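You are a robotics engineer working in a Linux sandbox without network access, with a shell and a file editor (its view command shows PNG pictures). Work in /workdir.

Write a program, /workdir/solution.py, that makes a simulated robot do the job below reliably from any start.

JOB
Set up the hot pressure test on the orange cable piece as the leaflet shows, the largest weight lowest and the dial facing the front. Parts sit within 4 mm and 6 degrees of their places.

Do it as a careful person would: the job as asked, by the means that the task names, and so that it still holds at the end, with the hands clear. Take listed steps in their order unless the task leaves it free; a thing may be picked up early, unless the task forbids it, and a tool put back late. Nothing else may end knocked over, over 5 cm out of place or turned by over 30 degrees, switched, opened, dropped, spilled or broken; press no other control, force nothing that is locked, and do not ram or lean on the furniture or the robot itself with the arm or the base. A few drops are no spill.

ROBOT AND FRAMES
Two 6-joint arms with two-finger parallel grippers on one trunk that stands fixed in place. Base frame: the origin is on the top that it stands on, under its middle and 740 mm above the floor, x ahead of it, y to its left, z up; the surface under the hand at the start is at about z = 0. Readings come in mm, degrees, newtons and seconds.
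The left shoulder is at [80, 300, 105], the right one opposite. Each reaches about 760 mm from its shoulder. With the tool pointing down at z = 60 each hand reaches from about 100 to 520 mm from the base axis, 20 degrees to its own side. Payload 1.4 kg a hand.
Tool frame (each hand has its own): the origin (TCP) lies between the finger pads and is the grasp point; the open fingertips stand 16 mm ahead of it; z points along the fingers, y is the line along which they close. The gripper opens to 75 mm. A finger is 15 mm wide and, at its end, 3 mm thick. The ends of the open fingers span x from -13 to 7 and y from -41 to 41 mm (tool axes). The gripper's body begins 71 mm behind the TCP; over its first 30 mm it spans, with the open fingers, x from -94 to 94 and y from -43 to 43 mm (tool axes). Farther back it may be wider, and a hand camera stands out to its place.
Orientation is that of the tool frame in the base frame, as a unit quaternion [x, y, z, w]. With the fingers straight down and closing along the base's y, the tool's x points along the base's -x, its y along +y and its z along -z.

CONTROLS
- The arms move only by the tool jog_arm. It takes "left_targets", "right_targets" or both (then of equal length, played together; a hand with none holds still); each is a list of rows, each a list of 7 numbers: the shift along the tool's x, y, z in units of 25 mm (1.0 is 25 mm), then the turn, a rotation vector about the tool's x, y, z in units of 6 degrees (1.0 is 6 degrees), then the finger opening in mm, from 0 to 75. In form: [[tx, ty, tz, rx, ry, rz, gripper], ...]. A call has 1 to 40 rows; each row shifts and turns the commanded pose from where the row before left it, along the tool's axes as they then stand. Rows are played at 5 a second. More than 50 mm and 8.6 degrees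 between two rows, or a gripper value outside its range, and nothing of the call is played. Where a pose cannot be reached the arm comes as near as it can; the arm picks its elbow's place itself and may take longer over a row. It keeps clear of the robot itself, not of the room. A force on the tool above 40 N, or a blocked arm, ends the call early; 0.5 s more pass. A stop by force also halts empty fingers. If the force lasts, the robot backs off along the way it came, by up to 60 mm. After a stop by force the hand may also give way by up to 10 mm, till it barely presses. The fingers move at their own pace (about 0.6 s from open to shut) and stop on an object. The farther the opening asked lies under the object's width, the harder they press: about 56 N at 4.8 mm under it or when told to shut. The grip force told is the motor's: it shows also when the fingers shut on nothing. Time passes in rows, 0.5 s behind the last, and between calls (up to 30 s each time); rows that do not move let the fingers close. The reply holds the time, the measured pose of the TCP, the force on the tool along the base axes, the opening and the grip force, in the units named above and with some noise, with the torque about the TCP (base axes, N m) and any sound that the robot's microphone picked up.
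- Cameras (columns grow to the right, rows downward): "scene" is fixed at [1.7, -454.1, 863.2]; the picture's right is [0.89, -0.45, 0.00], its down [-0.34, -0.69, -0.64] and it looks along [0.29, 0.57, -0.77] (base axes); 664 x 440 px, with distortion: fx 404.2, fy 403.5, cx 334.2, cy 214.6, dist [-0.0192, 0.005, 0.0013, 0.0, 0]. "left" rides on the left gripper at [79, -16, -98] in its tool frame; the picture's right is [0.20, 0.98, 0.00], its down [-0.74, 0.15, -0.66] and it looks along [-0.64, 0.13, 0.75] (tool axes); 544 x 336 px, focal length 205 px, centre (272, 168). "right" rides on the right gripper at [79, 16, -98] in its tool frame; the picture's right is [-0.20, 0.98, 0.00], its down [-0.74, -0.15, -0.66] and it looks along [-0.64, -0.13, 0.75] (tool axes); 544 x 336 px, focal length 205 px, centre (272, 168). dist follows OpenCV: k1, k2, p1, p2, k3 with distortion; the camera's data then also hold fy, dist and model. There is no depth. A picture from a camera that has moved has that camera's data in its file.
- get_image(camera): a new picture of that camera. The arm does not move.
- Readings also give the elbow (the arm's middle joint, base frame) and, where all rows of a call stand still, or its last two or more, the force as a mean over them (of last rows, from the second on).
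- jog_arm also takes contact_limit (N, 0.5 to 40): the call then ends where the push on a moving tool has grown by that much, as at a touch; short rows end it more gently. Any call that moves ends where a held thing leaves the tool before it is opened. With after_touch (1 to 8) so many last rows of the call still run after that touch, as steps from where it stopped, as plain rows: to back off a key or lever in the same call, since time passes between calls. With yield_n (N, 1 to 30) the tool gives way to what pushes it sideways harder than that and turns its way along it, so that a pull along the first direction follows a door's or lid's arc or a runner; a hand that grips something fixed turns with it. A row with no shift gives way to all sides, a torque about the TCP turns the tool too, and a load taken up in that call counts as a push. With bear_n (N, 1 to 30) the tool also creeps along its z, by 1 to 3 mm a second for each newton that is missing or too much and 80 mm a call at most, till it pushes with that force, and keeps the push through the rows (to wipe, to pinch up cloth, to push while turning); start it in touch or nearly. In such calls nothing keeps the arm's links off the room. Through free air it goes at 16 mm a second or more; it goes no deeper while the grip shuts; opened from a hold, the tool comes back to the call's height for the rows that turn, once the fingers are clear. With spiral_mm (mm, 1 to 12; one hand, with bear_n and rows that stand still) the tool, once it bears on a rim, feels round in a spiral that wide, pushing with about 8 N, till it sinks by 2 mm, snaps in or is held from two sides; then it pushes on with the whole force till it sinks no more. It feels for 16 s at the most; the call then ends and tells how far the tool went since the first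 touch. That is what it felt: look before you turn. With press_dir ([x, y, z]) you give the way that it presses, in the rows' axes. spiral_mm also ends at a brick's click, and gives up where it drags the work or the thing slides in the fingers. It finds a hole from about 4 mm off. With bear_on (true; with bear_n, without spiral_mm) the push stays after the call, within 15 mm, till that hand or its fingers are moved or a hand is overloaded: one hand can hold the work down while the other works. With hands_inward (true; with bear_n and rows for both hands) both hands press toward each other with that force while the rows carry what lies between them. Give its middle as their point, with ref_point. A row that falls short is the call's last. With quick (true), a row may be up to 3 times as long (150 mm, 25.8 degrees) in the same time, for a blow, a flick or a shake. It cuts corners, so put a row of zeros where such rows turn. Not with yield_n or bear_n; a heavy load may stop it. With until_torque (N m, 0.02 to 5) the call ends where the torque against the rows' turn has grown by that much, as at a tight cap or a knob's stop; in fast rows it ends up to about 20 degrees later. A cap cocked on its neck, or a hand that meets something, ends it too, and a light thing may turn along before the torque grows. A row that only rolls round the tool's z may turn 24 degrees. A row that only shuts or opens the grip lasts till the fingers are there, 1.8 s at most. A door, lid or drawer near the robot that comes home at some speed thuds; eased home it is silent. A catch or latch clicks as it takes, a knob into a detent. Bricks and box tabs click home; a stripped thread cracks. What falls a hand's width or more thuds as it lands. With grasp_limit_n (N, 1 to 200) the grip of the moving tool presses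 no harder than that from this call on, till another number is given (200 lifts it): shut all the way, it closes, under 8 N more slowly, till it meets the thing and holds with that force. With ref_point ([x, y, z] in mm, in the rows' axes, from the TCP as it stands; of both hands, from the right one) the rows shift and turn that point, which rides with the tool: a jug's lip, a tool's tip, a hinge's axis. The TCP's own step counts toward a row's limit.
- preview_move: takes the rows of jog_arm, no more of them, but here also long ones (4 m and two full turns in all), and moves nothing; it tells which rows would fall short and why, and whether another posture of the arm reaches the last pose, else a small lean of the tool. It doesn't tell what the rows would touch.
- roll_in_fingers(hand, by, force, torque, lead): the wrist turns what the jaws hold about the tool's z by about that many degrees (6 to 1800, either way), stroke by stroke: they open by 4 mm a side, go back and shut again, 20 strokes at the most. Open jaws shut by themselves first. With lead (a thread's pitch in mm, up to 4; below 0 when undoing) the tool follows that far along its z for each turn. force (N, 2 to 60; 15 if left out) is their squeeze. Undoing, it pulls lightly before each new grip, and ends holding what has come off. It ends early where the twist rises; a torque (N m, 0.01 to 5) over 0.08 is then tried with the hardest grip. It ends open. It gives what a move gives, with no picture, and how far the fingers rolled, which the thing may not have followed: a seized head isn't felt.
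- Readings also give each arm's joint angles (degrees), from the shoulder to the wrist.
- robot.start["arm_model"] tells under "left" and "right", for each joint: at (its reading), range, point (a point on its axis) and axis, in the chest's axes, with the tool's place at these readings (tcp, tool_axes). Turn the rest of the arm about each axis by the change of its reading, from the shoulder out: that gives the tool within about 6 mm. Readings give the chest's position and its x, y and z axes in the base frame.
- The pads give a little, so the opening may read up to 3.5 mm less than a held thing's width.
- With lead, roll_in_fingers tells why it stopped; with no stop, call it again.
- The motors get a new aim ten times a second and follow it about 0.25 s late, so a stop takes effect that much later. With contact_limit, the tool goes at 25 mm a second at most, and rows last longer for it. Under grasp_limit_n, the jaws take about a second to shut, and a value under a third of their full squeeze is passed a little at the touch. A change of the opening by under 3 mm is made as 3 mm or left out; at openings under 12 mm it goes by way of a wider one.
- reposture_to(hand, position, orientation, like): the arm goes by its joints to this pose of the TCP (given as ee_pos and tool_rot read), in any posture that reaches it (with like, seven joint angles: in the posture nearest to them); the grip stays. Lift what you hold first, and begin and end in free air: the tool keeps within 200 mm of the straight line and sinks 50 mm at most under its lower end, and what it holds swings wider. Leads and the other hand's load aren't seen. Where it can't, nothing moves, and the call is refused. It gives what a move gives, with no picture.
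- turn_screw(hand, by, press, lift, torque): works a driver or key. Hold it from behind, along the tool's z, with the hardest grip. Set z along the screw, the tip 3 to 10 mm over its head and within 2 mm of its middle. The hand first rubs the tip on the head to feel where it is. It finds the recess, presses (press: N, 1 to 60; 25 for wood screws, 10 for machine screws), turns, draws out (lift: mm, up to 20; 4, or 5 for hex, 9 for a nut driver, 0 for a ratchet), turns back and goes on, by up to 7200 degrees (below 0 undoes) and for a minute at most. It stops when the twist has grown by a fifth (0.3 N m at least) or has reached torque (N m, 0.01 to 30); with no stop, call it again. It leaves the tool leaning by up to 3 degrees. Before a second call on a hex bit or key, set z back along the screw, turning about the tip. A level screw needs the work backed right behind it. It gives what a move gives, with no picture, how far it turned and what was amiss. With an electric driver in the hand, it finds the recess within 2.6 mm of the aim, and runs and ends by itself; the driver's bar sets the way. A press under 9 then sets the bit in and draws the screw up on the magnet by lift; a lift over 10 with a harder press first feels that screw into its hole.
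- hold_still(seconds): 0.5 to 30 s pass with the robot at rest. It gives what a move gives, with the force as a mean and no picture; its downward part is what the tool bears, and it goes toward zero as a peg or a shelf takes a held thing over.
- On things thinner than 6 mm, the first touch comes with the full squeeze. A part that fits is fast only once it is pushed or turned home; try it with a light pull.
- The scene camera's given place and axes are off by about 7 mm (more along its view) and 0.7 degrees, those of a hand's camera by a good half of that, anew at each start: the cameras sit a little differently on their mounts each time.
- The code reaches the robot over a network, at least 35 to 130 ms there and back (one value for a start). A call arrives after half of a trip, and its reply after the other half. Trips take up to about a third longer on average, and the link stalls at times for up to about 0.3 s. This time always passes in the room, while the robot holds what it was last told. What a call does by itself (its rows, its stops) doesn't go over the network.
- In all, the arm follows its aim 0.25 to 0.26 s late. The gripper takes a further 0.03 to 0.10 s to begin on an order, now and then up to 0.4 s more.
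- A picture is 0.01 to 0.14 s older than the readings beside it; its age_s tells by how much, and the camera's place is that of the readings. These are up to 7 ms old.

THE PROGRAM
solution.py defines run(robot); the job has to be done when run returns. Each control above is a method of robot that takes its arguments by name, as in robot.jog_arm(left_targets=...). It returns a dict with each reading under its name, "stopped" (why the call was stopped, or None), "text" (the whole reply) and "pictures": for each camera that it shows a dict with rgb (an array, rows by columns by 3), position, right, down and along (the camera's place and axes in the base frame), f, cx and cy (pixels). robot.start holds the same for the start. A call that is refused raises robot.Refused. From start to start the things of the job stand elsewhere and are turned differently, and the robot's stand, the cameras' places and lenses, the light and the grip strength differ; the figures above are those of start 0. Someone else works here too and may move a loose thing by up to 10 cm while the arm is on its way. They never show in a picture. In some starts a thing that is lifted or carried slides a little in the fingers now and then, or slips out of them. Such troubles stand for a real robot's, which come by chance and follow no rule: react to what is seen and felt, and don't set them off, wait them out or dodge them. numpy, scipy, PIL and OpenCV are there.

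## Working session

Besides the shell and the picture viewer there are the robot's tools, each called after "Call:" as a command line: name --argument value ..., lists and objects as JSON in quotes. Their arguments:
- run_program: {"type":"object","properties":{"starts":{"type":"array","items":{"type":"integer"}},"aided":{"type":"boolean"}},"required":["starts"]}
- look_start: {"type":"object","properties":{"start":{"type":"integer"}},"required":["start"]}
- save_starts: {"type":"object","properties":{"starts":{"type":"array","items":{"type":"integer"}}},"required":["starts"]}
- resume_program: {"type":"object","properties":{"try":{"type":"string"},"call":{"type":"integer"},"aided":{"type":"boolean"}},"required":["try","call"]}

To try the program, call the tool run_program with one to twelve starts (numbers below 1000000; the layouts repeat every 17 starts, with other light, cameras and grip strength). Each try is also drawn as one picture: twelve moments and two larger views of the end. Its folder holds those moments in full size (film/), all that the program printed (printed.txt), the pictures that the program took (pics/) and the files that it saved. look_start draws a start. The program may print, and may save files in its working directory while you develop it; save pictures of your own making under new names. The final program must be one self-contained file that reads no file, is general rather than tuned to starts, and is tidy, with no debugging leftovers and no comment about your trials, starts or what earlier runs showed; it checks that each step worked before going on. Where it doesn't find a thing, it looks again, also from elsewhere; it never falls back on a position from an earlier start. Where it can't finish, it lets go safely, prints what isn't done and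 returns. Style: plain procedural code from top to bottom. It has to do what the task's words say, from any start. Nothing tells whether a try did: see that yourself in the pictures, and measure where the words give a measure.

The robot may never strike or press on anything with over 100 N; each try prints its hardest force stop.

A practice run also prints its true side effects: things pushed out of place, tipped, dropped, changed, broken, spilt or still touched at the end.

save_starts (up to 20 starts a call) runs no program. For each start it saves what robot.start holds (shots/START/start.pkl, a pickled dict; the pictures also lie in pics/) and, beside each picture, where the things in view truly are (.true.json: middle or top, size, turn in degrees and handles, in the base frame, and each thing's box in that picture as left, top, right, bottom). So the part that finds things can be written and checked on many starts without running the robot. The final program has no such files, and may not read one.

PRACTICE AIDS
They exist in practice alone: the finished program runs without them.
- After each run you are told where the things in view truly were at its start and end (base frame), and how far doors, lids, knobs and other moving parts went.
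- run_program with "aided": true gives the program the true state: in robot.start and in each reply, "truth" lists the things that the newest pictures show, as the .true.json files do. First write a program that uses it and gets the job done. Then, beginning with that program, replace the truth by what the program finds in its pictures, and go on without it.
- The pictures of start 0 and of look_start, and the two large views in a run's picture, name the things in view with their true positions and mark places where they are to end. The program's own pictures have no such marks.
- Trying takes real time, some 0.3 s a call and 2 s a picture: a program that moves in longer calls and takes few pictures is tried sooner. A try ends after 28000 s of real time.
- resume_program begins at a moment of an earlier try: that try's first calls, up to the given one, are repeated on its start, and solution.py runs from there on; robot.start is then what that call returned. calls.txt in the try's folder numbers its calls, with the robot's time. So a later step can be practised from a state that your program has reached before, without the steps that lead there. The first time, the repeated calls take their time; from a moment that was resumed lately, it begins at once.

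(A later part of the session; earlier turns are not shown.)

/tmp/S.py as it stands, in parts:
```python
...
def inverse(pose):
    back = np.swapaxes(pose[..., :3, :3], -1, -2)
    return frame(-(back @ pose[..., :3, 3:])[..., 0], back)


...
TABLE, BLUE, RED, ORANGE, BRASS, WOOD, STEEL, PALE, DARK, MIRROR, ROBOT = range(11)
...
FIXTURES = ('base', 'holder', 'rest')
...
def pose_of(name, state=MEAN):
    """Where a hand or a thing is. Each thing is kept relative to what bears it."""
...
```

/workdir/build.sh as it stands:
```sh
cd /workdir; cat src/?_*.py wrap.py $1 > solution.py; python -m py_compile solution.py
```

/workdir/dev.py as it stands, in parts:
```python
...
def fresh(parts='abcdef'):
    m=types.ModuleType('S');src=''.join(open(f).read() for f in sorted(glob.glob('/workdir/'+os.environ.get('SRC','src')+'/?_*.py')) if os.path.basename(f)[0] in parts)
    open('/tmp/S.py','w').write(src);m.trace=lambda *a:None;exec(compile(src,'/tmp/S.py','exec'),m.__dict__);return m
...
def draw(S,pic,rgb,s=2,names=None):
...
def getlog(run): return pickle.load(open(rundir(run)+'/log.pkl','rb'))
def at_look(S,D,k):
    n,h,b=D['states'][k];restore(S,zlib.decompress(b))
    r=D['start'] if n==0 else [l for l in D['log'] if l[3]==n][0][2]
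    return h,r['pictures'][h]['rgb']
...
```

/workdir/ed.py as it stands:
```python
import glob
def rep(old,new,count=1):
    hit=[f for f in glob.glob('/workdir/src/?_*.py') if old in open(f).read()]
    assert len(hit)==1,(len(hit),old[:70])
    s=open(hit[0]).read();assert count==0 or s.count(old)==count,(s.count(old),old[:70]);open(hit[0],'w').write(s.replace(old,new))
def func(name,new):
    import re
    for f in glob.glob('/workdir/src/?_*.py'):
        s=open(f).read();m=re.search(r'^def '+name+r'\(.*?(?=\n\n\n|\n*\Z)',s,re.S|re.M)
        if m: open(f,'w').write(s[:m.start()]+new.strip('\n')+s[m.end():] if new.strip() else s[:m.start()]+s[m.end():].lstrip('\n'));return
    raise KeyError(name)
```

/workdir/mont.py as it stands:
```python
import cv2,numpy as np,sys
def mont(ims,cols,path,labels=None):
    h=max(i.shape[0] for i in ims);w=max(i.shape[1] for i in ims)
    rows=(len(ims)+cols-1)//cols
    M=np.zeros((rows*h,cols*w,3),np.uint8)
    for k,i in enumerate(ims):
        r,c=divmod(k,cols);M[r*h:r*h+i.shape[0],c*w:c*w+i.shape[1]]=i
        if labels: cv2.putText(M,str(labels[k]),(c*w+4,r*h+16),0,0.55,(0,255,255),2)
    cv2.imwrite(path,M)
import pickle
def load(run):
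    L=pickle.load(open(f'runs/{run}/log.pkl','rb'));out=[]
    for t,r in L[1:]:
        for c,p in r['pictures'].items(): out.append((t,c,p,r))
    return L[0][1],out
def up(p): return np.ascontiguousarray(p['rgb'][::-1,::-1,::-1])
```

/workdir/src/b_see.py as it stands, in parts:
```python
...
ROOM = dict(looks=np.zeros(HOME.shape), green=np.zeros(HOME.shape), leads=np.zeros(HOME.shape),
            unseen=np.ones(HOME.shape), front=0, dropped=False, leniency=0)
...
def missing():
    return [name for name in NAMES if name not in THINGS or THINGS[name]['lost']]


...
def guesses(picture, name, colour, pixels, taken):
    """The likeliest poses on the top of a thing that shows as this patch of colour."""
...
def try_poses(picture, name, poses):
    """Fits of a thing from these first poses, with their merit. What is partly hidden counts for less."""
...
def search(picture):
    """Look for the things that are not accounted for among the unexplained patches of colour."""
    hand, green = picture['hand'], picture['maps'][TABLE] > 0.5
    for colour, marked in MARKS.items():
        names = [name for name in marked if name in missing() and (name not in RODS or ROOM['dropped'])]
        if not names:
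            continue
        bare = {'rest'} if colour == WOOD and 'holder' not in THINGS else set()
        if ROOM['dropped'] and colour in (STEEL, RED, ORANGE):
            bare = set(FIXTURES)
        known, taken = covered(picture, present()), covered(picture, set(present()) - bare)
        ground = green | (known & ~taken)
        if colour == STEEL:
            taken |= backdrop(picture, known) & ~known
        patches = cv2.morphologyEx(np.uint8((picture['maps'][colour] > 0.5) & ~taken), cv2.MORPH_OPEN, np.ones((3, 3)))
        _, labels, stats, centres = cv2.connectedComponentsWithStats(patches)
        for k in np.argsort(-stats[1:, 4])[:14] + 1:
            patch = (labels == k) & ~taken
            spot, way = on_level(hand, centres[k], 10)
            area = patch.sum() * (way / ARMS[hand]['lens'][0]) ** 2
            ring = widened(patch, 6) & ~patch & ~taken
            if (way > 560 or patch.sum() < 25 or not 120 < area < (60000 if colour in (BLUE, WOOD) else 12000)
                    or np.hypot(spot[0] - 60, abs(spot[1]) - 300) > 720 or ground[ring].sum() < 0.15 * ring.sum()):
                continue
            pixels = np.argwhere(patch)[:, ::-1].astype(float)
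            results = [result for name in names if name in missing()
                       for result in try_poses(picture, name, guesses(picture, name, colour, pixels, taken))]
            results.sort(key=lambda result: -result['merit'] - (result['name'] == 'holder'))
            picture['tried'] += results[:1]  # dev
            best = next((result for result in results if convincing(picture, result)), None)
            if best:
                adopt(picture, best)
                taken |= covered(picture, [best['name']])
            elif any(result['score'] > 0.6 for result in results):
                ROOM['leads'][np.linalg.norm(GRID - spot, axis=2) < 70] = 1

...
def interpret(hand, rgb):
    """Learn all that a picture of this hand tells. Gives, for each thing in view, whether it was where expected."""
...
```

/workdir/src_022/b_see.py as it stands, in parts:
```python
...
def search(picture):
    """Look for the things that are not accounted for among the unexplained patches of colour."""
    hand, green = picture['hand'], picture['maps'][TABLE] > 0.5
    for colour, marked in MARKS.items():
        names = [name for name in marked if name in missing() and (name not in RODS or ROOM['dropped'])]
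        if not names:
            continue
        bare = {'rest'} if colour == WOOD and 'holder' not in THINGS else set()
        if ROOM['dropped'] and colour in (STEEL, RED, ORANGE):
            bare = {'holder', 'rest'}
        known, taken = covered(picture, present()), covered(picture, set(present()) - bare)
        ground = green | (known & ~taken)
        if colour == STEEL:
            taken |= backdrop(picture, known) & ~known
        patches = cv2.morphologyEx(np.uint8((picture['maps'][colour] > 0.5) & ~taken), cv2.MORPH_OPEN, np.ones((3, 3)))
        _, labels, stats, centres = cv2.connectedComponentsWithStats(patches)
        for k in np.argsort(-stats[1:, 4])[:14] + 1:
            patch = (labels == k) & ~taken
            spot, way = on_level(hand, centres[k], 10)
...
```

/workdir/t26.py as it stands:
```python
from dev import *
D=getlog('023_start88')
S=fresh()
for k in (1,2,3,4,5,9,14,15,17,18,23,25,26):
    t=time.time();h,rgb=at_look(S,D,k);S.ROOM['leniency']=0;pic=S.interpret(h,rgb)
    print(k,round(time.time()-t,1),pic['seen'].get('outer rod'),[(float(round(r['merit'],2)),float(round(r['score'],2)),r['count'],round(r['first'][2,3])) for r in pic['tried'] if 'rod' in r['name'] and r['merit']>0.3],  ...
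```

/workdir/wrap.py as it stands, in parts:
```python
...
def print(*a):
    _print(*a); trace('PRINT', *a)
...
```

```bash
cd /workdir; export OMP_NUM_THREADS=1; cat > t27.py <<'EOF'
from dev import *
D=getlog('023_start88')
S=fresh()
h,rgb=at_look(S,D,18);pic=S.interpret(h,rgb)
rel=S.inverse(S.pose_of('base'))@S.pose_of('outer rod');print(rel)
ims=[]
for k in (1,2,3,4,5,9,14,15,17,18,23,25,26):
    h,rgb=at_look(S,D,k);S.ROOM['leniency']=-1;pic=S.interpret(h,rgb)
    r=S.try_poses(pic,'outer rod',[(S.pose_of('base')@rel,[5,5,2,2,2,3],0)])[0]
    print(k,round(r['merit'],2),round(r['score'],2),r['count'],r['evidence'],[(float(round(r['merit'],2)),float(round(r['score'],2)),r['count'],round(r['first'][2,3]),round(r['evidence'])) for r in pic['tried'] if 'rod' in r['name'] and r['merit']>0.3])
    if k in(1,14,15,17):
        pic['tried']=pic['tried'];ims.append(draw(S,pic,rgb,1.6,['base']))
mont(ims,2,'v/a.png',list('abcd'))
EOF
python t27.py
```

```text
[[  0.98   0.02   0.17 -76.94]
 [  0.17  -0.11  -0.98  -3.64]
 [ -0.     0.99  -0.11  20.59]
 [  0.     0.     0.     1.  ]]
1 0.59 0.62 95 20.371436150663918 [(0.62, 0.67, 95, 6, 20)]
2 0.64 0.67 90 22.567206306137304 [(0.7, 0.75, 66, 6, 26), (0.62, 0.67, 75, 21, 14)]
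3 0.45 0.48 96 8.650220624651658 [(0.45, 0.5, 101, 6, 8), (0.64, 0.75, 86, 54, 12)]
4 0.61 0.79 61 23.796527335083987 [(0.6, 0.8, 61, 21, 24), (0.59, 0.79, 62, 21, 24), (0.31, 0.37, 64, 6, -3)]
5 0.58 0.62 76 29.991183742194757 [(0.56, 0.62, 76, 21, 30), (0.36, 0.41, 89, 6, 3)]
9 0.22 0.89 87 41.11627587484901 [(0.48, 0.52, 112, 21, 15), (0.46, 0.49, 86, 6, 4), (0.4, 0.45, 89, 6, 0)]
14 0.6 0.64 90 21.51633700753968 [(0.66, 0.71, 90, 6, 25)]
15 0.27 0.85 89 40.83383195879565 [(0.49, 0.59, 117, 26, 26), (0.34, 0.47, 55, 54, -1)]
17 0.55 0.58 94 12.188311134917539 [(0.59, 0.7, 94, 54, 21), (0.62, 0.74, 65, 21, 19), (0.36, 0.41, 80, 6, 3)]
18 0.82 0.85 97 45.32398852250663 [(0.8, 0.85, 97, 21, 46)]
23 0.62 0.66 81 30.74433662594301 [(0.64, 0.69, 83, 6, 27), (0.38, 0.49, 94, 26, 6)]
25 0.24 0.65 114 25.312499520284067 [(0.58, 0.71, 101, 6, 31), (0.43, 0.54, 76, 26, 2), (0.38, 0.42, 68, 6, -1)]
26 0.73 0.78 56 22.46381785761972 [(0.76, 0.81, 57, 6, 23), (0.36, 0.48, 67, 54, 1)]
```

View /workdir/v/a.png

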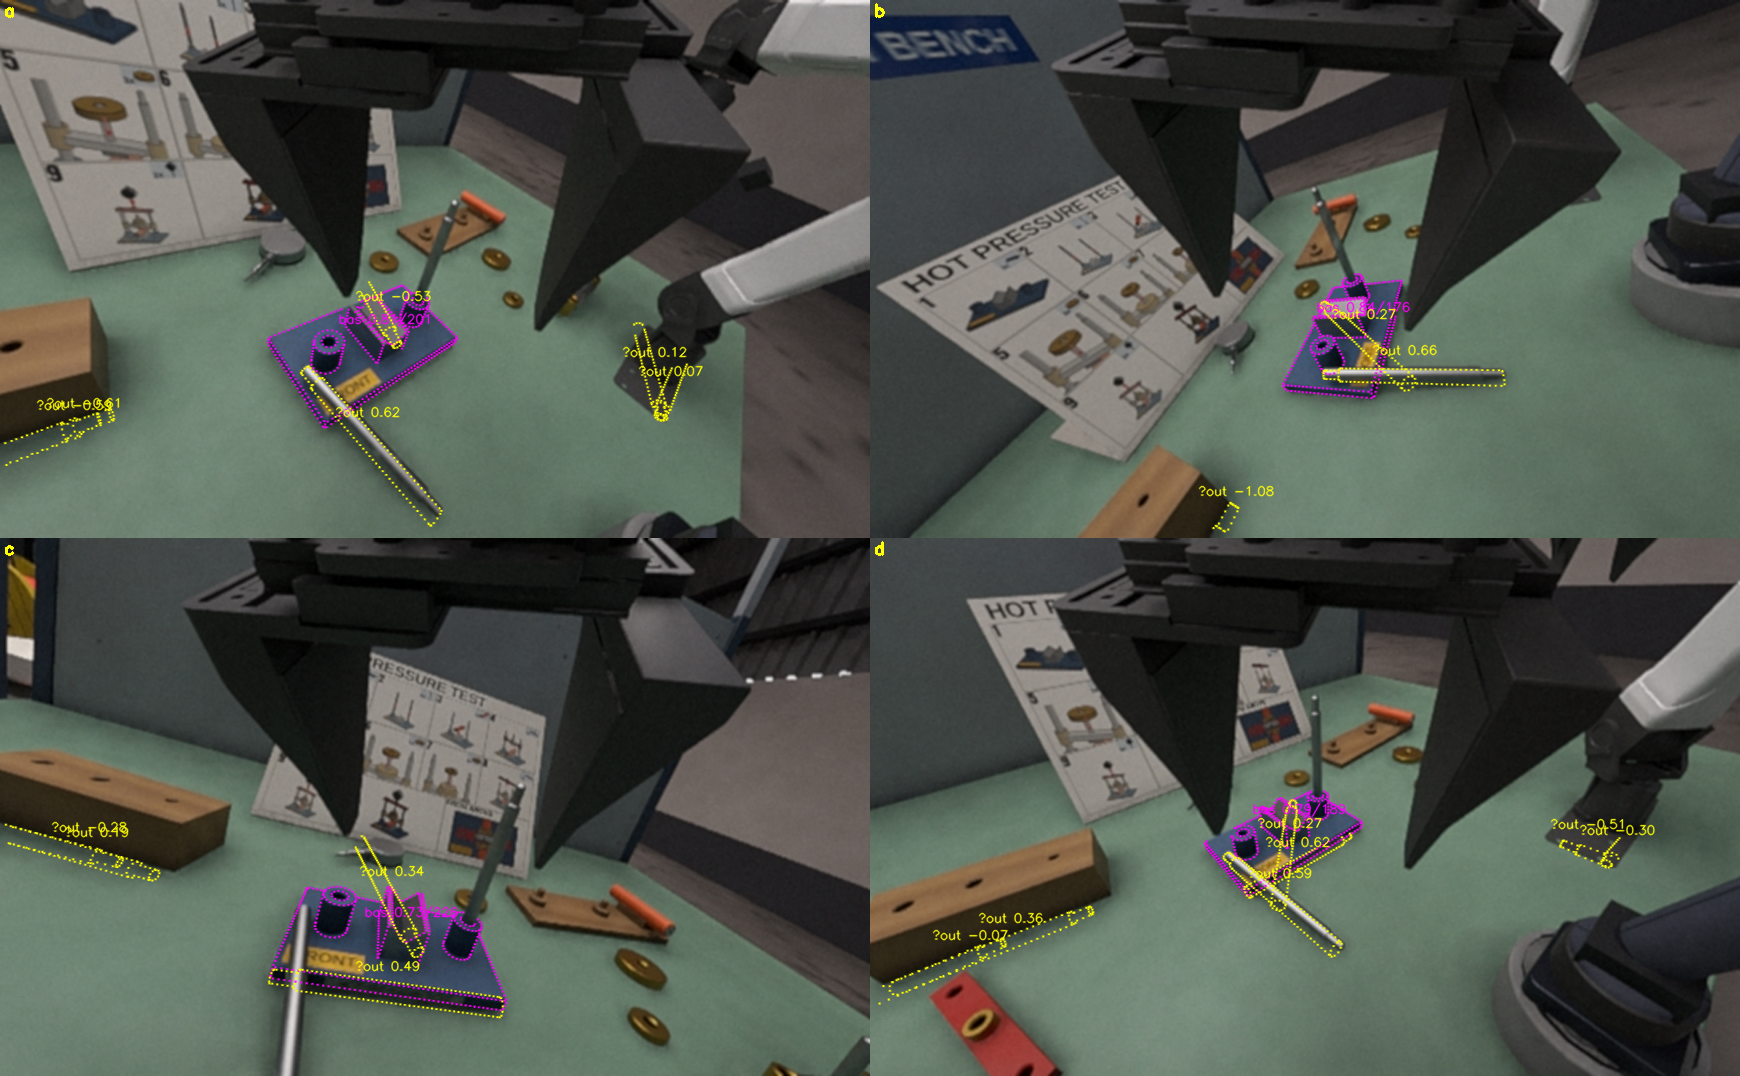

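```bash
cd /workdir; export OMP_NUM_THREADS=1; cat > e.py <<'EOF'
from ed import *
rep("""            bare = set(FIXTURES)
""","""            bare = {'holder', 'rest'}
""")
rep("""            results = [result for name in names if name in missing()
                       for result in try_poses(picture, name, guesses(picture, name, colour, pixels, taken))]
""","""            hiding = taken & (picture['maps'][BLUE] < 0.5) if ROOM['dropped'] else taken
            results = [result for name in names if name in missing()
                       for result in try_poses(picture, name, guesses(picture, name, colour, pixels, hiding))]
""")
EOF
python e.py; python t26.py
```

```text
1 2.6 False [(0.77, 0.82, 95, 21)] 
2 3.2 False [(0.73, 0.77, 77, 6), (0.7, 0.74, 77, 6), (0.41, 0.54, 54, 26)] 
3 2.1 False [(0.48, 0.52, 84, 6), (0.64, 0.75, 86, 54), (0.48, 0.54, 84, 21)] 
4 2.1 False [(0.61, 0.81, 61, 21), (0.65, 0.7, 57, 6)] 
5 1.5 None [(0.36, 0.41, 89, 6)] 
9 2.5 False [(0.46, 0.49, 86, 6), (0.4, 0.45, 89, 6)] 
14 1.5 False [(0.59, 0.64, 90, 21)] 
15 2.1 False [] 
17 1.7 None [(0.6, 0.71, 94, 54), (0.36, 0.41, 80, 6)] 
18 1.5 False [(0.65, 0.7, 97, 21)] 
23 1.5 None [(0.59, 0.65, 80, 21), (0.38, 0.49, 94, 26)] 
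25 2.4 False [(0.65, 0.79, 104, 6), (0.61, 0.66, 113, 6), (0.43, 0.54, 76, 26), (0.38, 0.42, 68, 6)] 
26 1.5 None [(0.72, 0.77, 57, 6)] 
```

```bash
cd /workdir; bash build.sh; cp -r src src_024; wc -c solution.py
```

```text
105180 solution.py
```

Call:
run_program --starts '[92,93,94,95,96,97,98,99,100,101,102,103]'

```text
start 92: the program ran to its end; ended at 676 s after 343 calls; force stops 0; side effects: none; picture: runs/024_start92/film.png
truly, at the start (base frame, mm): guide rod middle [427.0, 356.0, 83.0], turned -103.0 degrees; guide rod middle [416.0, 307.0, 83.0], turned -103.0 degrees; cable test piece middle [433.0, -282.0, 31.0], turned 10.0 degrees; load yoke middle [299.0, -87.0, 37.0], turned -69.0 degrees; large ring weight middle [167.0, -188.0, 6.0], turned -101.0 degrees; medium ring weight middle [218.0, -61.0, 5.0], turned -62.0 degrees; small ring weight middle [300.0, -306.0, 4.0], turned 179.0 degrees; gauge bridge middle [146.0, 68.0, 11.0], turned 73.0 degrees; dent gauge middle [466.0, 105.0, 10.0], turned -153.0 degrees; drilled plywood holder middle [414.0, 297.0, 24.0], turned -103.0 degrees; plywood yoke rest middle [418.0, -196.0, 17.0], turned -80.0 degrees; pressure rig base middle [300.0, 80.0, 22.0], turned -90.0 degrees; leaflet middle [657.0, 63.0, 133.0], turned -96.0 degrees
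truly, at the end (base frame, mm): guide rod middle [300.0, 135.0, 91.0], turned -135.0 degrees; guide rod middle [300.0, 25.0, 91.0], turned 90.0 degrees; cable test piece middle [298.0, 80.0, 46.0], turned 0.0 degrees; load yoke middle [299.0, 80.0, 94.0], turned -90.0 degrees; large ring weight middle [299.0, 80.0, 86.0], turned -74.0 degrees; medium ring weight middle [299.0, 80.0, 97.0], turned -60.0 degrees; small ring weight middle [299.0, 79.0, 106.0], turned -111.0 degrees; gauge bridge middle [299.0, 80.0, 160.0], turned 90.0 degrees; dent gauge middle [299.0, 80.0, 185.0], turned -90.0 degrees; drilled plywood holder middle [414.0, 297.0, 24.0], turned -102.0 degrees; plywood yoke rest middle [418.0, -198.0, 17.0], turned -80.0 degrees; pressure rig base middle [300.0, 80.0, 22.0], turned -90.0 degrees
The test is set up.

start 93: the program ran to its end; ended at 589 s after 325 calls; force stops 0; side effects: none; picture: runs/024_start93/film.png
truly, at the start (base frame, mm): guide rod middle [384.0, 388.0, 83.0], turned -96.0 degrees; guide rod middle [379.0, 338.0, 83.0], turned -96.0 degrees; cable test piece middle [411.0, -268.0, 31.0], turned 0.0 degrees; load yoke middle [405.0, 131.0, 37.0], turned 66.0 degrees; large ring weight middle [220.0, -166.0, 6.0], turned -24.0 degrees; medium ring weight middle [161.0, 24.0, 5.0], turned -96.0 degrees; small ring weight middle [286.0, -256.0, 4.0], turned -63.0 degrees; gauge bridge middle [125.0, 137.0, 11.0], turned -2.0 degrees; dent gauge middle [238.0, 392.0, 10.0], turned 170.0 degrees; drilled plywood holder middle [378.0, 328.0, 24.0], turned -96.0 degrees; plywood yoke rest middle [411.0, -180.0, 17.0], turned -90.0 degrees; pressure rig base middle [300.0, 80.0, 22.0], turned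 -90.0 degrees; leaflet middle [629.0, 63.0, 133.0], turned -88.0 degrees
truly, at the end (base frame, mm): guide rod middle [300.0, 135.0, 91.0], turned -150.0 degrees; guide rod middle [300.0, 25.0, 91.0], turned -150.0 degrees; cable test piece middle [300.0, 80.0, 46.0], turned 0.0 degrees; load yoke middle [300.0, 79.0, 94.0], turned 90.0 degrees; large ring weight middle [299.0, 79.0, 86.0], turned -27.0 degrees; medium ring weight middle [299.0, 80.0, 97.0], turned -20.0 degrees; small ring weight middle [299.0, 80.0, 106.0], turned -12.0 degrees; gauge bridge middle [300.0, 80.0, 160.0], turned -90.0 degrees; dent gauge middle [300.0, 80.0, 185.0], turned -89.0 degrees; drilled plywood holder middle [378.0, 328.0, 24.0], turned -96.0 degrees; plywood yoke rest middle [411.0, -181.0, 17.0], turned -90.0 degrees; pressure rig base middle [300.0, 80.0, 22.0], turned -90.0 degrees
The outer rod did not go in.
The test is set up.

start 94: the program ran to its end; ended at 693 s after 380 calls; force stops 0; side effects: none; picture: runs/024_start94/film.png
truly, at the start (base frame, mm): guide rod middle [475.0, 226.0, 83.0], turned -110.0 degrees; guide rod middle [458.0, 179.0, 83.0], turned -110.0 degrees; cable test piece middle [402.0, -371.0, 31.0], turned -5.0 degrees; load yoke middle [138.0, 22.0, 37.0], turned -122.0 degrees; medium ring weight middle [199.0, -159.0, 5.0], turned -85.0 degrees; small ring weight middle [301.0, -282.0, 4.0], turned -104.0 degrees; gauge bridge middle [305.0, 155.0, 11.0], turned 60.0 degrees; dent gauge middle [167.0, 126.0, 10.0], turned -99.0 degrees; plywood yoke rest middle [410.0, -283.0, 17.0], turned -95.0 degrees; drilled plywood holder middle [455.0, 170.0, 24.0], turned -110.0 degrees; pressure rig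 base middle [300.0, -20.0, 22.0], turned -90.0 degrees; leaflet middle [659.0, -1.0, 133.0], turned -91.0 degrees
truly, at the end (base frame, mm): guide rod middle [300.0, 35.0, 91.0], turned -150.0 degrees; guide rod middle [300.0, -75.0, 91.0], turned -165.0 degrees; cable test piece middle [299.0, -20.0, 46.0], turned 0.0 degrees; load yoke middle [300.0, -20.0, 94.0], turned -90.0 degrees; large ring weight middle [301.0, -20.0, 86.0], turned -106.0 degrees; medium ring weight middle [300.0, -19.0, 97.0], turned -90.0 degrees; small ring weight middle [301.0, -20.0, 106.0], turned 2.0 degrees; gauge bridge middle [300.0, -20.0, 160.0], turned 90.0 degrees; dent gauge middle [300.0, -20.0, 185.0], turned -90.0 degrees; plywood yoke rest middle [412.0, -276.0, 17.0], turned -96.0 degrees; drilled plywood holder middle [455.0, 170.0, 24.0], turned -110.0 degrees; pressure rig base middle [300.0, -20.0, 22.0], turned -90.0 degrees
The right arm stopped: out of reach
The test is set up.

start 95: the program ran to its end; ended at 851 s after 428 calls; force stops 0; side effects: none; picture: runs/024_start95/film.png
truly, at the start (base frame, mm): guide rod middle [264.0, 509.0, 83.0], turned -61.0 degrees; guide rod middle [288.0, 465.0, 83.0], turned -61.0 degrees; cable test piece middle [469.0, -196.0, 31.0], turned 12.0 degrees; load yoke middle [449.0, 198.0, 37.0], turned 153.0 degrees; large ring weight middle [186.0, 12.0, 6.0], turned -106.0 degrees; small ring weight middle [273.0, -210.0, 4.0], turned -55.0 degrees; gauge bridge middle [205.0, 315.0, 11.0], turned -4.0 degrees; dent gauge middle [545.0, 396.0, 10.0], turned -105.0 degrees; pressure rig base middle [300.0, 180.0, 22.0], turned -90.0 degrees; drilled plywood holder middle [293.0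, 457.0, 24.0], turned -61.0 degrees; plywood yoke rest middle [450.0, -110.0, 17.0], turned -78.0 degrees; leaflet middle [675.0, 112.0, 133.0], turned -93.0 degrees
truly, at the end (base frame, mm): guide rod middle [300.0, 235.0, 91.0], turned -120.0 degrees; guide rod middle [300.0, 125.0, 91.0], turned -134.0 degrees; cable test piece middle [300.0, 180.0, 46.0], turned 0.0 degrees; load yoke middle [300.0, 180.0, 94.0], turned 90.0 degrees; large ring weight middle [299.0, 180.0, 86.0], turned -130.0 degrees; medium ring weight middle [299.0, 180.0, 97.0], turned 30.0 degrees; small ring weight middle [299.0, 181.0, 106.0], turned 0.0 degrees; gauge bridge middle [301.0, 180.0, 160.0], turned -90.0 degrees; dent gauge middle [301.0, 180.0, 185.0], turned -89.0 degrees; drilled plywood holder middle [293.0, 457.0, 24.0], turned -61.0 degrees; pressure rig base middle [300.0, 180.0, 22.0], turned -90.0 degrees; plywood yoke rest middle [451.0, -110.0, 17.0], turned -78.0 degrees
The gauge did not go in.
The test is set up.

start 96: the program ran to its end; ended at 699 s after 349 calls; force stops 0; side effects: none; picture: runs/024_start96/film.png
truly, at the start (base frame, mm): guide rod middle [299.0, 375.0, 83.0], turned -54.0 degrees; guide rod middle [329.0, 335.0, 83.0], turned -54.0 degrees; cable test piece middle [329.0, -361.0, 31.0], turned -13.0 degrees; load yoke middle [338.0, -194.0, 49.0], turned 151.0 degrees; large ring weight middle [140.0, -189.0, 6.0], turned -80.0 degrees; medium ring weight middle [216.0, -145.0, 5.0], turned 149.0 degrees; small ring weight middle [194.0, -338.0, 4.0], turned -71.0 degrees; gauge bridge middle [72.0, 158.0, 11.0], turned -1.0 degrees; dent gauge middle [402.0, 20.0, 10.0], turned 80.0 degrees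; drilled plywood holder middle [335.0, 327.0, 24.0], turned -54.0 degrees; plywood yoke rest middle [348.0, -275.0, 17.0], turned -103.0 degrees; leaflet middle [610.0, 99.0, 133.0], turned -92.0 degrees; pressure rig base middle [250.0, 30.0, 22.0], turned -90.0 degrees
truly, at the end (base frame, mm): guide rod middle [250.0, -25.0, 91.0], turned -15.0 degrees; guide rod middle [250.0, 85.0, 91.0], turned -91.0 degrees; cable test piece middle [252.0, 30.0, 46.0], turned 0.0 degrees; load yoke middle [249.0, 30.0, 94.0], turned 90.0 degrees; large ring weight middle [249.0, 30.0, 86.0], turned 64.0 degrees; medium ring weight middle [249.0, 31.0, 97.0], turned 165.0 degrees; small ring weight middle [248.0, 30.0, 106.0], turned 64.0 degrees; gauge bridge middle [250.0, 30.0, 160.0], turned -90.0 degrees; dent gauge middle [250.0, 30.0, 185.0], turned -89.0 degrees; drilled plywood holder middle [335.0, 326.0, 24.0], turned -54.0 degrees; plywood yoke rest middle [348.0, -275.0, 17.0], turned -103.0 degrees; pressure rig base middle [250.0, 30.0, 22.0], turned -90.0 degrees
The right arm stopped: out of reach
The test is set up.

start 97: the program ran to its end; ended at 708 s after 357 calls; force stops 0; side effects: none; picture: runs/024_start97/film.png
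truly, at the start (base frame, mm): guide rod middle [446.0, 275.0, 83.0], turned -69.0 degrees; guide rod middle [464.0, 228.0, 83.0], turned -69.0 degrees; cable test piece middle [450.0, -261.0, 31.0], turned -5.0 degrees; load yoke middle [198.0, -145.0, 37.0], turned -88.0 degrees; large ring weight middle [263.0, -173.0, 6.0], turned -86.0 degrees; medium ring weight middle [270.0, -71.0, 5.0], turned 147.0 degrees; small ring weight middle [364.0, -198.0, 4.0], turned -31.0 degrees; gauge bridge middle [482.0, 394.0, 11.0], turned 149.0 degrees; dent gauge middle [252.0, 311.0, 10.0], turned 167.0 degrees; drilled plywood holder middle [467.0, 219.0, 24.0], turned -69.0 degrees; plywood yoke rest middle [458.0, -174.0, 17.0], turned -95.0 degrees; pressure rig base middle [300.0, 80.0, 22.0], turned -90.0 degrees; leaflet middle [677.0, 143.0, 133.0], turned -89.0 degrees
truly, at the end (base frame, mm): guide rod middle [300.0, 25.0, 91.0], turned -120.0 degrees; guide rod middle [300.0, 135.0, 91.0], turned -104.0 degrees; cable test piece middle [301.0, 80.0, 46.0], turned 0.0 degrees; load yoke middle [299.0, 79.0, 94.0], turned -90.0 degrees; large ring weight middle [300.0, 79.0, 86.0], turned 4.0 degrees; medium ring weight middle [299.0, 80.0, 97.0], turned 119.0 degrees; small ring weight middle [300.0, 80.0, 106.0], turned 14.0 degrees; gauge bridge middle [300.0, 80.0, 160.0], turned 90.0 degrees; dent gauge middle [301.0, 80.0, 185.0], turned -90.0 degrees; drilled plywood holder middle [467.0, 219.0, 24.0], turned -69.0 degrees; pressure rig base middle [300.0, 80.0, 22.0], turned -90.0 degrees; plywood yoke rest middle [458.0, -174.0, 17.0], turned -95.0 degrees
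The inner rod did not go in.
The inner rod did not go in.
The test is set up.

start 98: the program ran to its end; ended at 841 s after 362 calls; force stops 0; side effects: none; picture: runs/024_start98/film.png
truly, at the start (base frame, mm): guide rod middle [382.0, 151.0, 83.0], turned -52.0 degrees; guide rod middle [413.0, 111.0, 83.0], turned -52.0 degrees; cable test piece middle [371.0, -503.0, 31.0], turned -12.0 degrees; load yoke middle [223.0, -304.0, 39.0], turned -154.0 degrees; large ring weight middle [176.0, -388.0, 6.0], turned -99.0 degrees; medium ring weight middle [261.0, -291.0, 5.0], turned -7.0 degrees; small ring weight middle [255.0, -387.0, 4.0], turned 18.0 degrees; gauge bridge middle [160.0, 46.0, 11.0], turned -30.0 degrees; dent gauge middle [186.0, -159.0, 10.0], turned 0.0 degrees; plywood yoke rest middle [389.0, -417.0, 17.0], turned -102.0 degrees; drilled plywood holder middle [419.0, 103.0, 24.0], turned -52.0 degrees; pressure rig base middle [300.0, -120.0, 22.0], turned -90.0 degrees; leaflet middle [651.0, -134.0, 133.0], turned -92.0 degrees
truly, at the end (base frame, mm): guide rod middle [300.0, -65.0, 91.0], turned -79.0 degrees; guide rod middle [300.0, -175.0, 91.0], turned -135.0 degrees; cable test piece middle [298.0, -120.0, 46.0], turned 0.0 degrees; load yoke middle [300.0, -121.0, 94.0], turned 90.0 degrees; large ring weight middle [300.0, -121.0, 86.0], turned 93.0 degrees; medium ring weight middle [300.0, -121.0, 97.0], turned 103.0 degrees; small ring weight middle [300.0, -121.0, 106.0], turned 106.0 degrees; gauge bridge middle [300.0, -120.0, 160.0], turned -90.0 degrees; dent gauge middle [299.0, -120.0, 185.0], turned -90.0 degrees; plywood yoke rest middle [389.0, -418.0, 17.0], turned -102.0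 degrees; pressure rig base middle [300.0, -120.0, 22.0], turned -90.0 degrees; drilled plywood holder middle [418.0, 103.0, 24.0], turned -52.0 degrees
The test is set up.

start 99: the program ran to its end; ended at 734 s after 373 calls; force stops 0; side effects: none; picture: runs/024_start99/film.png
truly, at the start (base frame, mm): guide rod middle [438.0, 417.0, 83.0], turned -94.0 degrees; guide rod middle [435.0, 367.0, 83.0], turned -94.0 degrees; cable test piece middle [447.0, -290.0, 31.0], turned 8.0 degrees; load yoke middle [542.0, -124.0, 12.0], turned -99.0 degrees; large ring weight middle [184.0, -188.0, 6.0], turned -87.0 degrees; medium ring weight middle [261.0, -96.0, 5.0], turned -127.0 degrees; small ring weight middle [249.0, -176.0, 4.0], turned -67.0 degrees; gauge bridge middle [203.0, 268.0, 11.0], turned -80.0 degrees; dent gauge middle [156.0, 131.0, 10.0], turned -61.0 degrees; drilled plywood holder middle [434.0, 357.0, 24.0], turned -94.0 degrees; plywood yoke rest middle [434.0, -203.0, 17.0], turned -82.0 degrees; pressure rig base middle [300.0, 80.0, 22.0], turned -90.0 degrees; leaflet middle [652.0, 93.0, 133.0], turned -88.0 degrees
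truly, at the end (base frame, mm): guide rod middle [300.0, 135.0, 91.0], turned -153.0 degrees; guide rod middle [300.0, 25.0, 91.0], turned -150.0 degrees; cable test piece middle [298.0, 80.0, 46.0], turned 0.0 degrees; load yoke middle [299.0, 80.0, 94.0], turned -90.0 degrees; large ring weight middle [299.0, 80.0, 86.0], turned -98.0 degrees; medium ring weight middle [299.0, 80.0, 97.0], turned -143.0 degrees; small ring weight middle [298.0, 79.0, 106.0], turned -24.0 degrees; gauge bridge middle [300.0, 80.0, 160.0], turned -90.0 degrees; dent gauge middle [300.0, 80.0, 185.0], turned -93.0 degrees; drilled plywood holder middle [434.0, 357.0, 24.0], turned -94.0 degrees; plywood yoke rest middle [434.0, -203.0, 17.0], turned -82.0 degrees; pressure rig base middle [300.0, 80.0, 22.0], turned -90.0 degrees
The test is set up.

start 100: the program ran to its end; ended at 723 s after 372 calls; force stops 0; side effects: none; picture: runs/024_start100/film.png
truly, at the start (base frame, mm): guide rod middle [379.0, 492.0, 83.0], turned -97.0 degrees; guide rod middle [372.0, 442.0, 83.0], turned -97.0 degrees; cable test piece middle [443.0, -191.0, 31.0], turned 4.0 degrees; load yoke middle [324.0, -6.0, 37.0], turned -162.0 degrees; large ring weight middle [186.0, 17.0, 6.0], turned -102.0 degrees; medium ring weight middle [294.0, 15.0, 5.0], turned 2.0 degrees; small ring weight middle [127.0, -186.0, 4.0], turned 110.0 degrees; gauge bridge middle [217.0, 389.0, 11.0], turned 125.0 degrees; dent gauge middle [420.0, 128.0, 10.0], turned 154.0 degrees; drilled plywood holder middle [371.0, 432.0, 24.0], turned -97.0 degrees; plywood yoke rest middle [436.0, -103.0, 17.0], turned -86.0 degrees; pressure rig base middle [300.0, 180.0, 22.0], turned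 -90.0 degrees; leaflet middle [617.0, 303.0, 133.0], turned -91.0 degrees
truly, at the end (base frame, mm): guide rod middle [300.0, 235.0, 91.0], turned -134.0 degrees; guide rod middle [300.0, 125.0, 91.0], turned 60.0 degrees; cable test piece middle [298.0, 180.0, 46.0], turned 0.0 degrees; load yoke middle [299.0, 180.0, 94.0], turned -90.0 degrees; large ring weight middle [299.0, 180.0, 86.0], turned -122.0 degrees; medium ring weight middle [299.0, 180.0, 97.0], turned -9.0 degrees; small ring weight middle [299.0, 180.0, 106.0], turned -135.0 degrees; gauge bridge middle [300.0, 180.0, 160.0], turned 90.0 degrees; dent gauge middle [299.0, 180.0, 185.0], turned -92.0 degrees; drilled plywood holder middle [371.0, 432.0, 24.0], turned -97.0 degrees; pressure rig base middle [300.0, 180.0, 22.0], turned -90.0 degrees; leaflet middle [617.0, 303.0, 133.0], turned -91.0 degrees; plywood yoke rest middle [436.0, -102.0, 17.0], turned -86.0 degrees
The large weight did not go in.
The large weight did not go in.
The test is set up.

start 101: the program ran to its end; ended at 805 s after 425 calls; force stops 0; side effects: none; picture: runs/024_start101/film.png
truly, at the start (base frame, mm): guide rod middle [362.0, 285.0, 83.0], turned -84.0 degrees; guide rod middle [368.0, 235.0, 83.0], turned -84.0 degrees; cable test piece middle [428.0, -385.0, 31.0], turned 14.0 degrees; load yoke middle [259.0, -344.0, 37.0], turned -67.0 degrees; large ring weight middle [160.0, -194.0, 6.0], turned -76.0 degrees; medium ring weight middle [204.0, -115.0, 5.0], turned 64.0 degrees; small ring weight middle [227.0, -366.0, 4.0], turned -118.0 degrees; gauge bridge middle [112.0, 77.0, 11.0], turned -50.0 degrees; dent gauge middle [272.0, 268.0, 10.0], turned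 -119.0 degrees; plywood yoke rest middle [407.0, -300.0, 17.0], turned -76.0 degrees; drilled plywood holder middle [369.0, 225.0, 24.0], turned -84.0 degrees; pressure rig base middle [300.0, -20.0, 22.0], turned -90.0 degrees; leaflet middle [640.0, 32.0, 133.0], turned -96.0 degrees
truly, at the end (base frame, mm): guide rod middle [300.0, -75.0, 91.0], turned 165.0 degrees; guide rod middle [300.0, 35.0, 91.0], turned -118.0 degrees; cable test piece middle [299.0, -20.0, 46.0], turned 0.0 degrees; load yoke middle [299.0, -20.0, 94.0], turned -90.0 degrees; large ring weight middle [300.0, -20.0, 86.0], turned 153.0 degrees; medium ring weight middle [299.0, -20.0, 97.0], turned 38.0 degrees; small ring weight middle [299.0, -20.0, 106.0], turned -2.0 degrees; gauge bridge middle [300.0, -20.0, 160.0], turned -90.0 degrees; dent gauge middle [300.0, -20.0, 185.0], turned -90.0 degrees; drilled plywood holder middle [386.0, 230.0, 24.0], turned -93.0 degrees; plywood yoke rest middle [407.0, -300.0, 17.0], turned -76.0 degrees; pressure rig base middle [300.0, -20.0, 22.0], turned -90.0 degrees
The outer rod did not go in.
The outer rod did not go in.
The left arm stopped: stopped in row 5 (left hand): the held thing left the tool; the commanded pose is now the measured one
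The outer rod slipped out of the fingers.
The right arm stopped: stopped in row 5 (right hand): the held thing left the tool; the commanded pose is now the measured one
The bridge slipped out of the fingers.
The test is set up.

start 102: the program ran to its end; ended at 775 s after 400 calls; force stops 0; side effects: none; picture: runs/024_start102/film.png
truly, at the start (base frame, mm): guide rod middle [388.0, 454.0, 83.0], turned -104.0 degrees; guide rod middle [376.0, 406.0, 83.0], turned -104.0 degrees; cable test piece middle [412.0, -302.0, 31.0], turned -7.0 degrees; load yoke middle [469.0, 67.0, 37.0], turned 174.0 degrees; large ring weight middle [165.0, -126.0, 6.0], turned -69.0 degrees; medium ring weight middle [286.0, -73.0, 5.0], turned -113.0 degrees; small ring weight middle [140.0, -208.0, 4.0], turned -76.0 degrees; gauge bridge middle [153.0, 290.0, 11.0], turned -78.0 degrees; dent gauge middle [394.0, 265.0, 10.0], turned -35.0 degrees; drilled plywood holder middle [373.0, 396.0, 24.0], turned -104.0 degrees; plywood yoke rest middle [423.0, -215.0, 17.0], turned -97.0 degrees; pressure rig base middle [300.0, 80.0, 22.0], turned -90.0 degrees; leaflet middle [669.0, 93.0, 133.0], turned -92.0 degrees
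truly, at the end (base frame, mm): guide rod middle [300.0, 135.0, 91.0], turned -163.0 degrees; guide rod middle [300.0, 25.0, 91.0], turned -179.0 degrees; cable test piece middle [301.0, 80.0, 46.0], turned 180.0 degrees; load yoke middle [301.0, 80.0, 94.0], turned -90.0 degrees; large ring weight middle [300.0, 80.0, 86.0], turned -39.0 degrees; medium ring weight middle [301.0, 80.0, 97.0], turned -116.0 degrees; small ring weight middle [302.0, 80.0, 106.0], turned 87.0 degrees; gauge bridge middle [301.0, 80.0, 160.0], turned -90.0 degrees; dent gauge middle [302.0, 80.0, 185.0], turned -89.0 degrees; drilled plywood holder middle [373.0, 396.0, 24.0], turned -104.0 degrees; plywood yoke rest middle [423.0, -214.0, 17.0], turned -97.0 degrees; pressure rig base middle [300.0, 80.0, 22.0], turned -90.0 degrees
The small weight did not go in.
The test is set up.

start 103: the program ran to its end; ended at 646 s after 353 calls; force stops 0; side effects: none; picture: runs/024_start103/film.png
truly, at the start (base frame, mm): guide rod middle [411.0, 359.0, 83.0], turned -71.0 degrees; guide rod middle [428.0, 312.0, 83.0], turned -71.0 degrees; cable test piece middle [458.0, -264.0, 31.0], turned 20.0 degrees; load yoke middle [229.0, -48.0, 35.0], turned -11.0 degrees; large ring weight middle [255.0, -177.0, 6.0], turned 53.0 degrees; medium ring weight middle [221.0, -92.0, 5.0], turned -113.0 degrees; small ring weight middle [279.0, -266.0, 4.0], turned -80.0 degrees; gauge bridge middle [427.0, 22.0, 11.0], turned 49.0 degrees; dent gauge middle [231.0, 293.0, 10.0], turned 146.0 degrees; drilled plywood holder middle [431.0, 303.0, 24.0], turned -71.0 degrees; plywood yoke rest middle [428.0, -181.0, 17.0], turned -70.0 degrees; leaflet middle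 [628.0, 184.0, 133.0], turned -88.0 degrees; pressure rig base middle [300.0, 80.0, 22.0], turned -90.0 degrees
truly, at the end (base frame, mm): guide rod middle [300.0, 25.0, 91.0], turned -136.0 degrees; guide rod middle [300.0, 135.0, 91.0], turned -104.0 degrees; cable test piece middle [299.0, 80.0, 46.0], turned 0.0 degrees; load yoke middle [299.0, 80.0, 94.0], turned -90.0 degrees; large ring weight middle [299.0, 80.0, 86.0], turned 36.0 degrees; medium ring weight middle [299.0, 80.0, 97.0], turned -67.0 degrees; small ring weight middle [298.0, 80.0, 106.0], turned 63.0 degrees; gauge bridge middle [299.0, 80.0, 160.0], turned 90.0 degrees; dent gauge middle [298.0, 80.0, 185.0], turned -90.0 degrees; drilled plywood holder middle [431.0, 303.0, 24.0], turned -70.0 degrees; plywood yoke rest middle [428.0, -181.0, 17.0], turned -70.0 degrees; pressure rig base middle [300.0, 80.0, 22.0], turned -90.0 degrees
The outer rod did not go in.
The large weight did not go in.
The large weight did not go in.
The large weight did not go in.
The test is set up.
```

```bash
cd /workdir; cat tt.sh; grep -v "look " runs/024_start101/trace.txt | cut -c1-170 | head -120
```

```text
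#!/bin/bash
# tt.sh RUN a b [keep regex of names]
k=${4:-xxx}
awk -F'[[ ]' -v a=$2 -v b=$3 '$2>=a && $2<=b' runs/$1/trace.txt | python -c "
import sys,re
for l in sys.stdin:
    l=re.sub(r' ([a-z]{3})[-+?]\d+/\d+',lambda m:m.group(0) if re.match('$k',m.group(1)) else '',l.rstrip())
    print(re.sub(r' +',' ',re.sub(r' \d+s\]',']',l))[:150])"
[4 4s]       strayed rest [36.  0.  0.] 60.1 40.28 0.88
[9 6s]       strayed rest [-36.   0.   0.] 75.59 35.98 0.98
[22 13s] found [] 49.83
[22 17s] direct outer rod 165 110.33
[22 17s] plan outer rod left 12 base lean 9.51
[25 18s] pick outer rod off [-1.6  0.9 -0.2 -0.2  0.2  0.1] to go [  5.1  -9.2 -73.4   0.1   0.4   0.1]
[28 19s] pick outer rod off [-2.3  0.6 -0.5 -0.3  0.2  0.1] to go [ 1.7 -0.7 -1.4 -0.   0.3 -0. ]
[30 19s] gap 10.9 12
[32 20s] insert outer rod merit 26.65 [0. 0.]
[36 21s] over [ 4.3 17.5 19.1  3.8 -1.6  1.4]
[38 21s] PRINT The outer rod did not go in.
[38 21s] insert outer rod merit 25.33 [ 1.4 -0.4]
[40 22s]       strayed outer rod [  0.   0. -36.] 23.77 13.95 0.92
[41 22s] watch [165.9 -76.3 309.4] [ 0.2  0.9 -0.4]
[42 22s] over [  0.4 -33.5 -26.   -5.1   0.5  -1. ]
[42 22s] PRINT The outer rod did not go in.
[46 25s] insert outer rod merit -99.0 [-1.5 -0. ]
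[46 25s] lay outer rod 24.24 [354.8 289.7   5.2]
[50 25s]       strayed holder [0. 0. 0.] 77.71 -67.21 0.99
[57 28s] lay outer rod 24.98 [354.8 289.7   5.2]
[67 29s]    lag [1.3 0.1 8.8] [ 0.5 -0.2  5.5]
[69 30s] lay outer rod 23.66 [354.8 289.7   5.2]
[73 31s]    lag [ 2.5 -0.8  9.7] [ 1.  -1.7  5.5]
[75 31s] lay outer rod -99.0 [300.  556.5   6. ]
[75 32s] lay outer rod 24.61 [486.5 460.    5.8]
[84 33s]    lag [3.  1.2 7.5] [-0.5 -0.8  1.5]
[85 33s]    lag [4.4 1.1 6.4] [ 0.1 -0.7  3.1]
[86 33s]    lag [ 5.7 -0.1  4.7] [-0.3  0.8  2.2]
[87 33s]    lag [ 5.6 -2.   0.6] [-0.7 -0.7  2.9]
[91 36s] direct outer rod 166 89.77
[91 36s] plan outer rod left 12 base lean 39.99
[94 37s] pick outer rod off [-2.8 -1.8 -0.4 -0.  -0.2 -0.2] to go [ 46.1  -1.7 -61.5  -0.8   1.    0.3]
[101 38s] pick outer rod off [-3.4 -1.4 -0.4 -0.  -0.1 -0.2] to go [-1.2 -0.4 -3.4 -0.2  0.4  0. ]
[103 38s] gap 10.9 12
[104 38s] PRINT The left arm stopped: stopped in row 5 (left hand): the held thing left the tool; the commanded pose is now the measured one
[105 38s] PRINT The outer rod slipped out of the fingers.
[108 39s] direct outer rod 166 87.37
[108 39s] plan outer rod left 12 base lean 40.18
[111 40s] pick outer rod off [ 0.2  1.1 -0.2 -0.  -0.2  0.1] to go [ 50.1  -0.9 -57.8   0.   -0.3   0.1]
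[114 41s] pick outer rod off [ 0.4  0.6 -0.1 -0.  -0.2 -0.2] to go [ 3.4 -0.6 -4.4 -0.2 -0.3 -0.7]
[116 41s] gap 10.7 12
[122 43s] insert outer rod merit 25.3 [0. 0.]
[124 44s] over [-1.4  3.7 15.9  0.3  0.9 -0.1]
[130 45s] over [0.2 0.6 8.  0.1 0.  0.3]
[138 45s]    lag [-0.5 -3.9 10.9] [1.1 1.4 3.4]
[139 45s]    lag [-2.4 -7.3 10.4] [2.2 1.6 4.5]
[140 45s]    lag [-2.6 -6.9 -3.2] [0.1 0.2 1.6]
[141 45s]    lag [-1.7 -6.2  9.9] [-2.7  0.9  0.7]
[142 45s]    lag [-3.1 -6.7  8.5] [-0.9  1.6  1.8]
[143 45s]    lag [-3.1 -7.1  5.1] [1.1 1.3 3.6]
[144 45s]    lag [-3.3 -7.2  3.4] [-0.6  2.9  3.8]
[145 45s]       strayed outer rod [0. 0. 0.] 30.19 9.31 0.84
[145 45s] down [-0.6 -1.   2.5  1.2 -1.1 -0. ] [-0.6  2.9  3.8]
[149 46s] seated? outer rod [-0.9 -1.  -1.9  0.3 -0.2 -0. ]
[149 46s] seated? outer rod [-0.9 -1.  -1.9  0.3 -0.2 -0. ]
[149 48s] direct inner rod 166 113.8
[149 48s] plan inner rod left 12 base lean 9.99
[152 49s] pick inner rod off [ 0.1  0.1 -0.1  0.   0.  -0. ] to go [ 11.8   0.8 -71.8   1.3   0.2   0.2]
[155 49s] pick inner rod off [ 0.1  0.1 -0.2  0.1  0.1 -0. ] to go [ 0.5  0.8 -1.4  0.6  0.2  0.1]
[156 49s] gap 11.1 12
[158 50s] insert inner rod merit 26.93 [0. 0.]
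[160 51s] over [ 0.6 -4.  23.7 -0.6 -0.2  0.1]
[162 52s] over [-1.4 -1.6  9.2 -0.1  0.4 -0.4]
[167 52s]    lag [ 0.8 -0.5  1. ] [ 1.8 -2.3 -0.8]
[168 52s]    lag [ 1.3 -0.4  0.8] [ 2.4 -3.   0.6]
[169 53s] down [ 1.3 -0.7 -0.1  0.  -0.1  0. ] [ 2.4 -3.   0.6]
[173 54s] seated? inner rod [ 1.6 -1.  -2.7 -0.1 -0.5  0. ]
[173 54s] seated? inner rod [ 1.6 -1.  -2.7 -0.1 -0.5  0. ]
[173 56s] direct cable 28 97.1
[173 56s] plan cable right 22 base lean 47.29
[176 56s] pick cable off [-1.1 -0.   0.3 -0.1  0.3 -0.4] to go [ 46.6  26.3 -47.1  -0.6  -0.   -0.6]
[180 57s] pick cable off [-0.9  0.3  0.5 -0.1  0.3 -0.5] to go [ 0.3  0.3  1.3 -0.   0.  -0.3]
[181 57s] gap 21.1 22
[183 57s] insert cable merit 20.45 [0. 0.]
[187 59s] over [-0.7  1.7 20.5  0.   0.1  0.3]
[190 59s]       strayed medium weight [0. 0. 0.] 60.24 15.34 0.96
[190 60s] over [-0.7  0.2  7.  -0.3  0.4  0.4]
[195 60s]    lag [ 1.1 -0.2  2. ] [ 0.1 -0.5  1.4]
[196 60s] down [ 1.3 -0.1  0.4 -0.2 -0.2 -0. ] [ 0.1 -0.5  1.4]
[201 61s] watch [-61.5 -94.  205.3] [ 0.1  0.4 -0.9]
[203 63s] watch [-135.  -150.9  300.4] [-0.2 -0.7 -0.6]
[204 63s] seated? cable [-0.5 -0.4 -0.5 -0.2  0.2 -0.3]
[204 63s] seated? cable [-0.5 -0.4 -0.5 -0.2  0.2 -0.3]
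[204 65s] direct yoke 199 107.64
[204 65s] plan yoke right 10 base lean 29.6
[208 66s] pick yoke off [ 0.   0.2  0.2  0.2 -0.  -0.1] to go [ 30.3  24.2 -64.6   0.1   0.6   0. ]
[211 66s] pick yoke off [-0.2  0.1  0.3  0.2 -0.  -0.1] to go [-1.1 -0.1  0.9 -0.4 -0.  -0.1]
[212 66s] gap 9.2 10
[214 67s] insert yoke merit 22.0 [0. 0.]
[216 68s] over [-3.8  0.3 18.7 -1.4  1.   0.1]
[220 68s] over [-1.2 -0.2  8.4 -0.2  0.3  0.2]
[227 68s]    lag [ 0.1 -0.3  1. ] [ 0.9  3.  -0.8]
[228 68s]    lag [-0.6  0.1  0.3] [ 2.7  2.1 -1. ]
[229 68s]    lag [-0.9 -0.  -0.1] [-0.1  1.2 -1.9]
[230 68s]    lag [-0.6  0.1  0.1] [ 1.5  2.1 -1.1]
[231 68s]    lag [-0.4  0.5  2.4] [ 0.8  2.  -0.3]
[232 69s] down [0.6 0.2 0.3 0.1 0.1 0. ] [ 0.8  2.  -0.3]
[236 69s] seated? yoke [ 0.8  0.4 -0.   0.6 -1.1 -0. ]
[236 69s] seated? yoke [ 0.8  0.4 -0.   0.6 -1.1 -0. ]
[236 71s] direct large weight 40 100.21
[236 71s] plan large weight right 52 base lean 15.41
[239 72s] pick large weight off [ 0.  -0.1 -0.   0.   0.1 -0. ] to go [ 16.8  -1.8 -72.6  -1.5   1.    0.3]
[249 72s] pick large weight off [ 23.7 -74.9   0.7   1.5   1.2   0.4] to go [ 23.  -77.3   0.8   0.9   1.3   0.4]
[250 74s] direct large weight 40 91.67
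[250 74s] plan large weight right 52 base lean 31.61
[252 75s] pick large weight off [ 0.2 -0.3 -0.3 -0.2  0.  -0.3] to go [-17.7  35.1 -61.9   0.   -0.1   0. ]
[260 75s] pick large weight off [-0.  -0.4 -0.3 -0.  -0.1  0.3] to go [ 1.7  0.  -1.5  0.2 -0.4  0.6]
[264 75s] gap 50.0 52
[268 76s]       strayed rest [0. 0. 0.] 32.21 -5.58 0.78
[268 76s] insert large weight merit -7.97 [0. 0.]
[271 77s] over [-0.8  1.7 14.6 -0.8 -1.3  0.4]
[277 78s] over [ 1.4  0.3  7.5 -0.1 -0.1 -0.2]
[279 78s]    lag [ 0.8  0.8 -1.6] [-0.5 -0.3 -1. ]
[280 78s]    lag [ 0.3  0.5 -0.3] [-0.2  1.4 -1. ]
[281 78s]    lag [ 0.8 -0.1  0.8] [-0.6  0.9  1.3]
[282 79s]       strayed yoke [-0.1  0.1  6. ] 63.72 43.36 0.83
[282 79s] down [ 2.3  0.4 -0.1  0.1 -0.3  0.1] [-0.6  0.9  1.3]
[286 80s] seated? large weight [ 1.   0.3 -0.7 -0.1 -0.   0.1]
[286 80s] seated? large weight [ 1.   0.3 -0.7 -0.1 -0.   0.1]
[286 81s] direct medium weight 58 100.35
```

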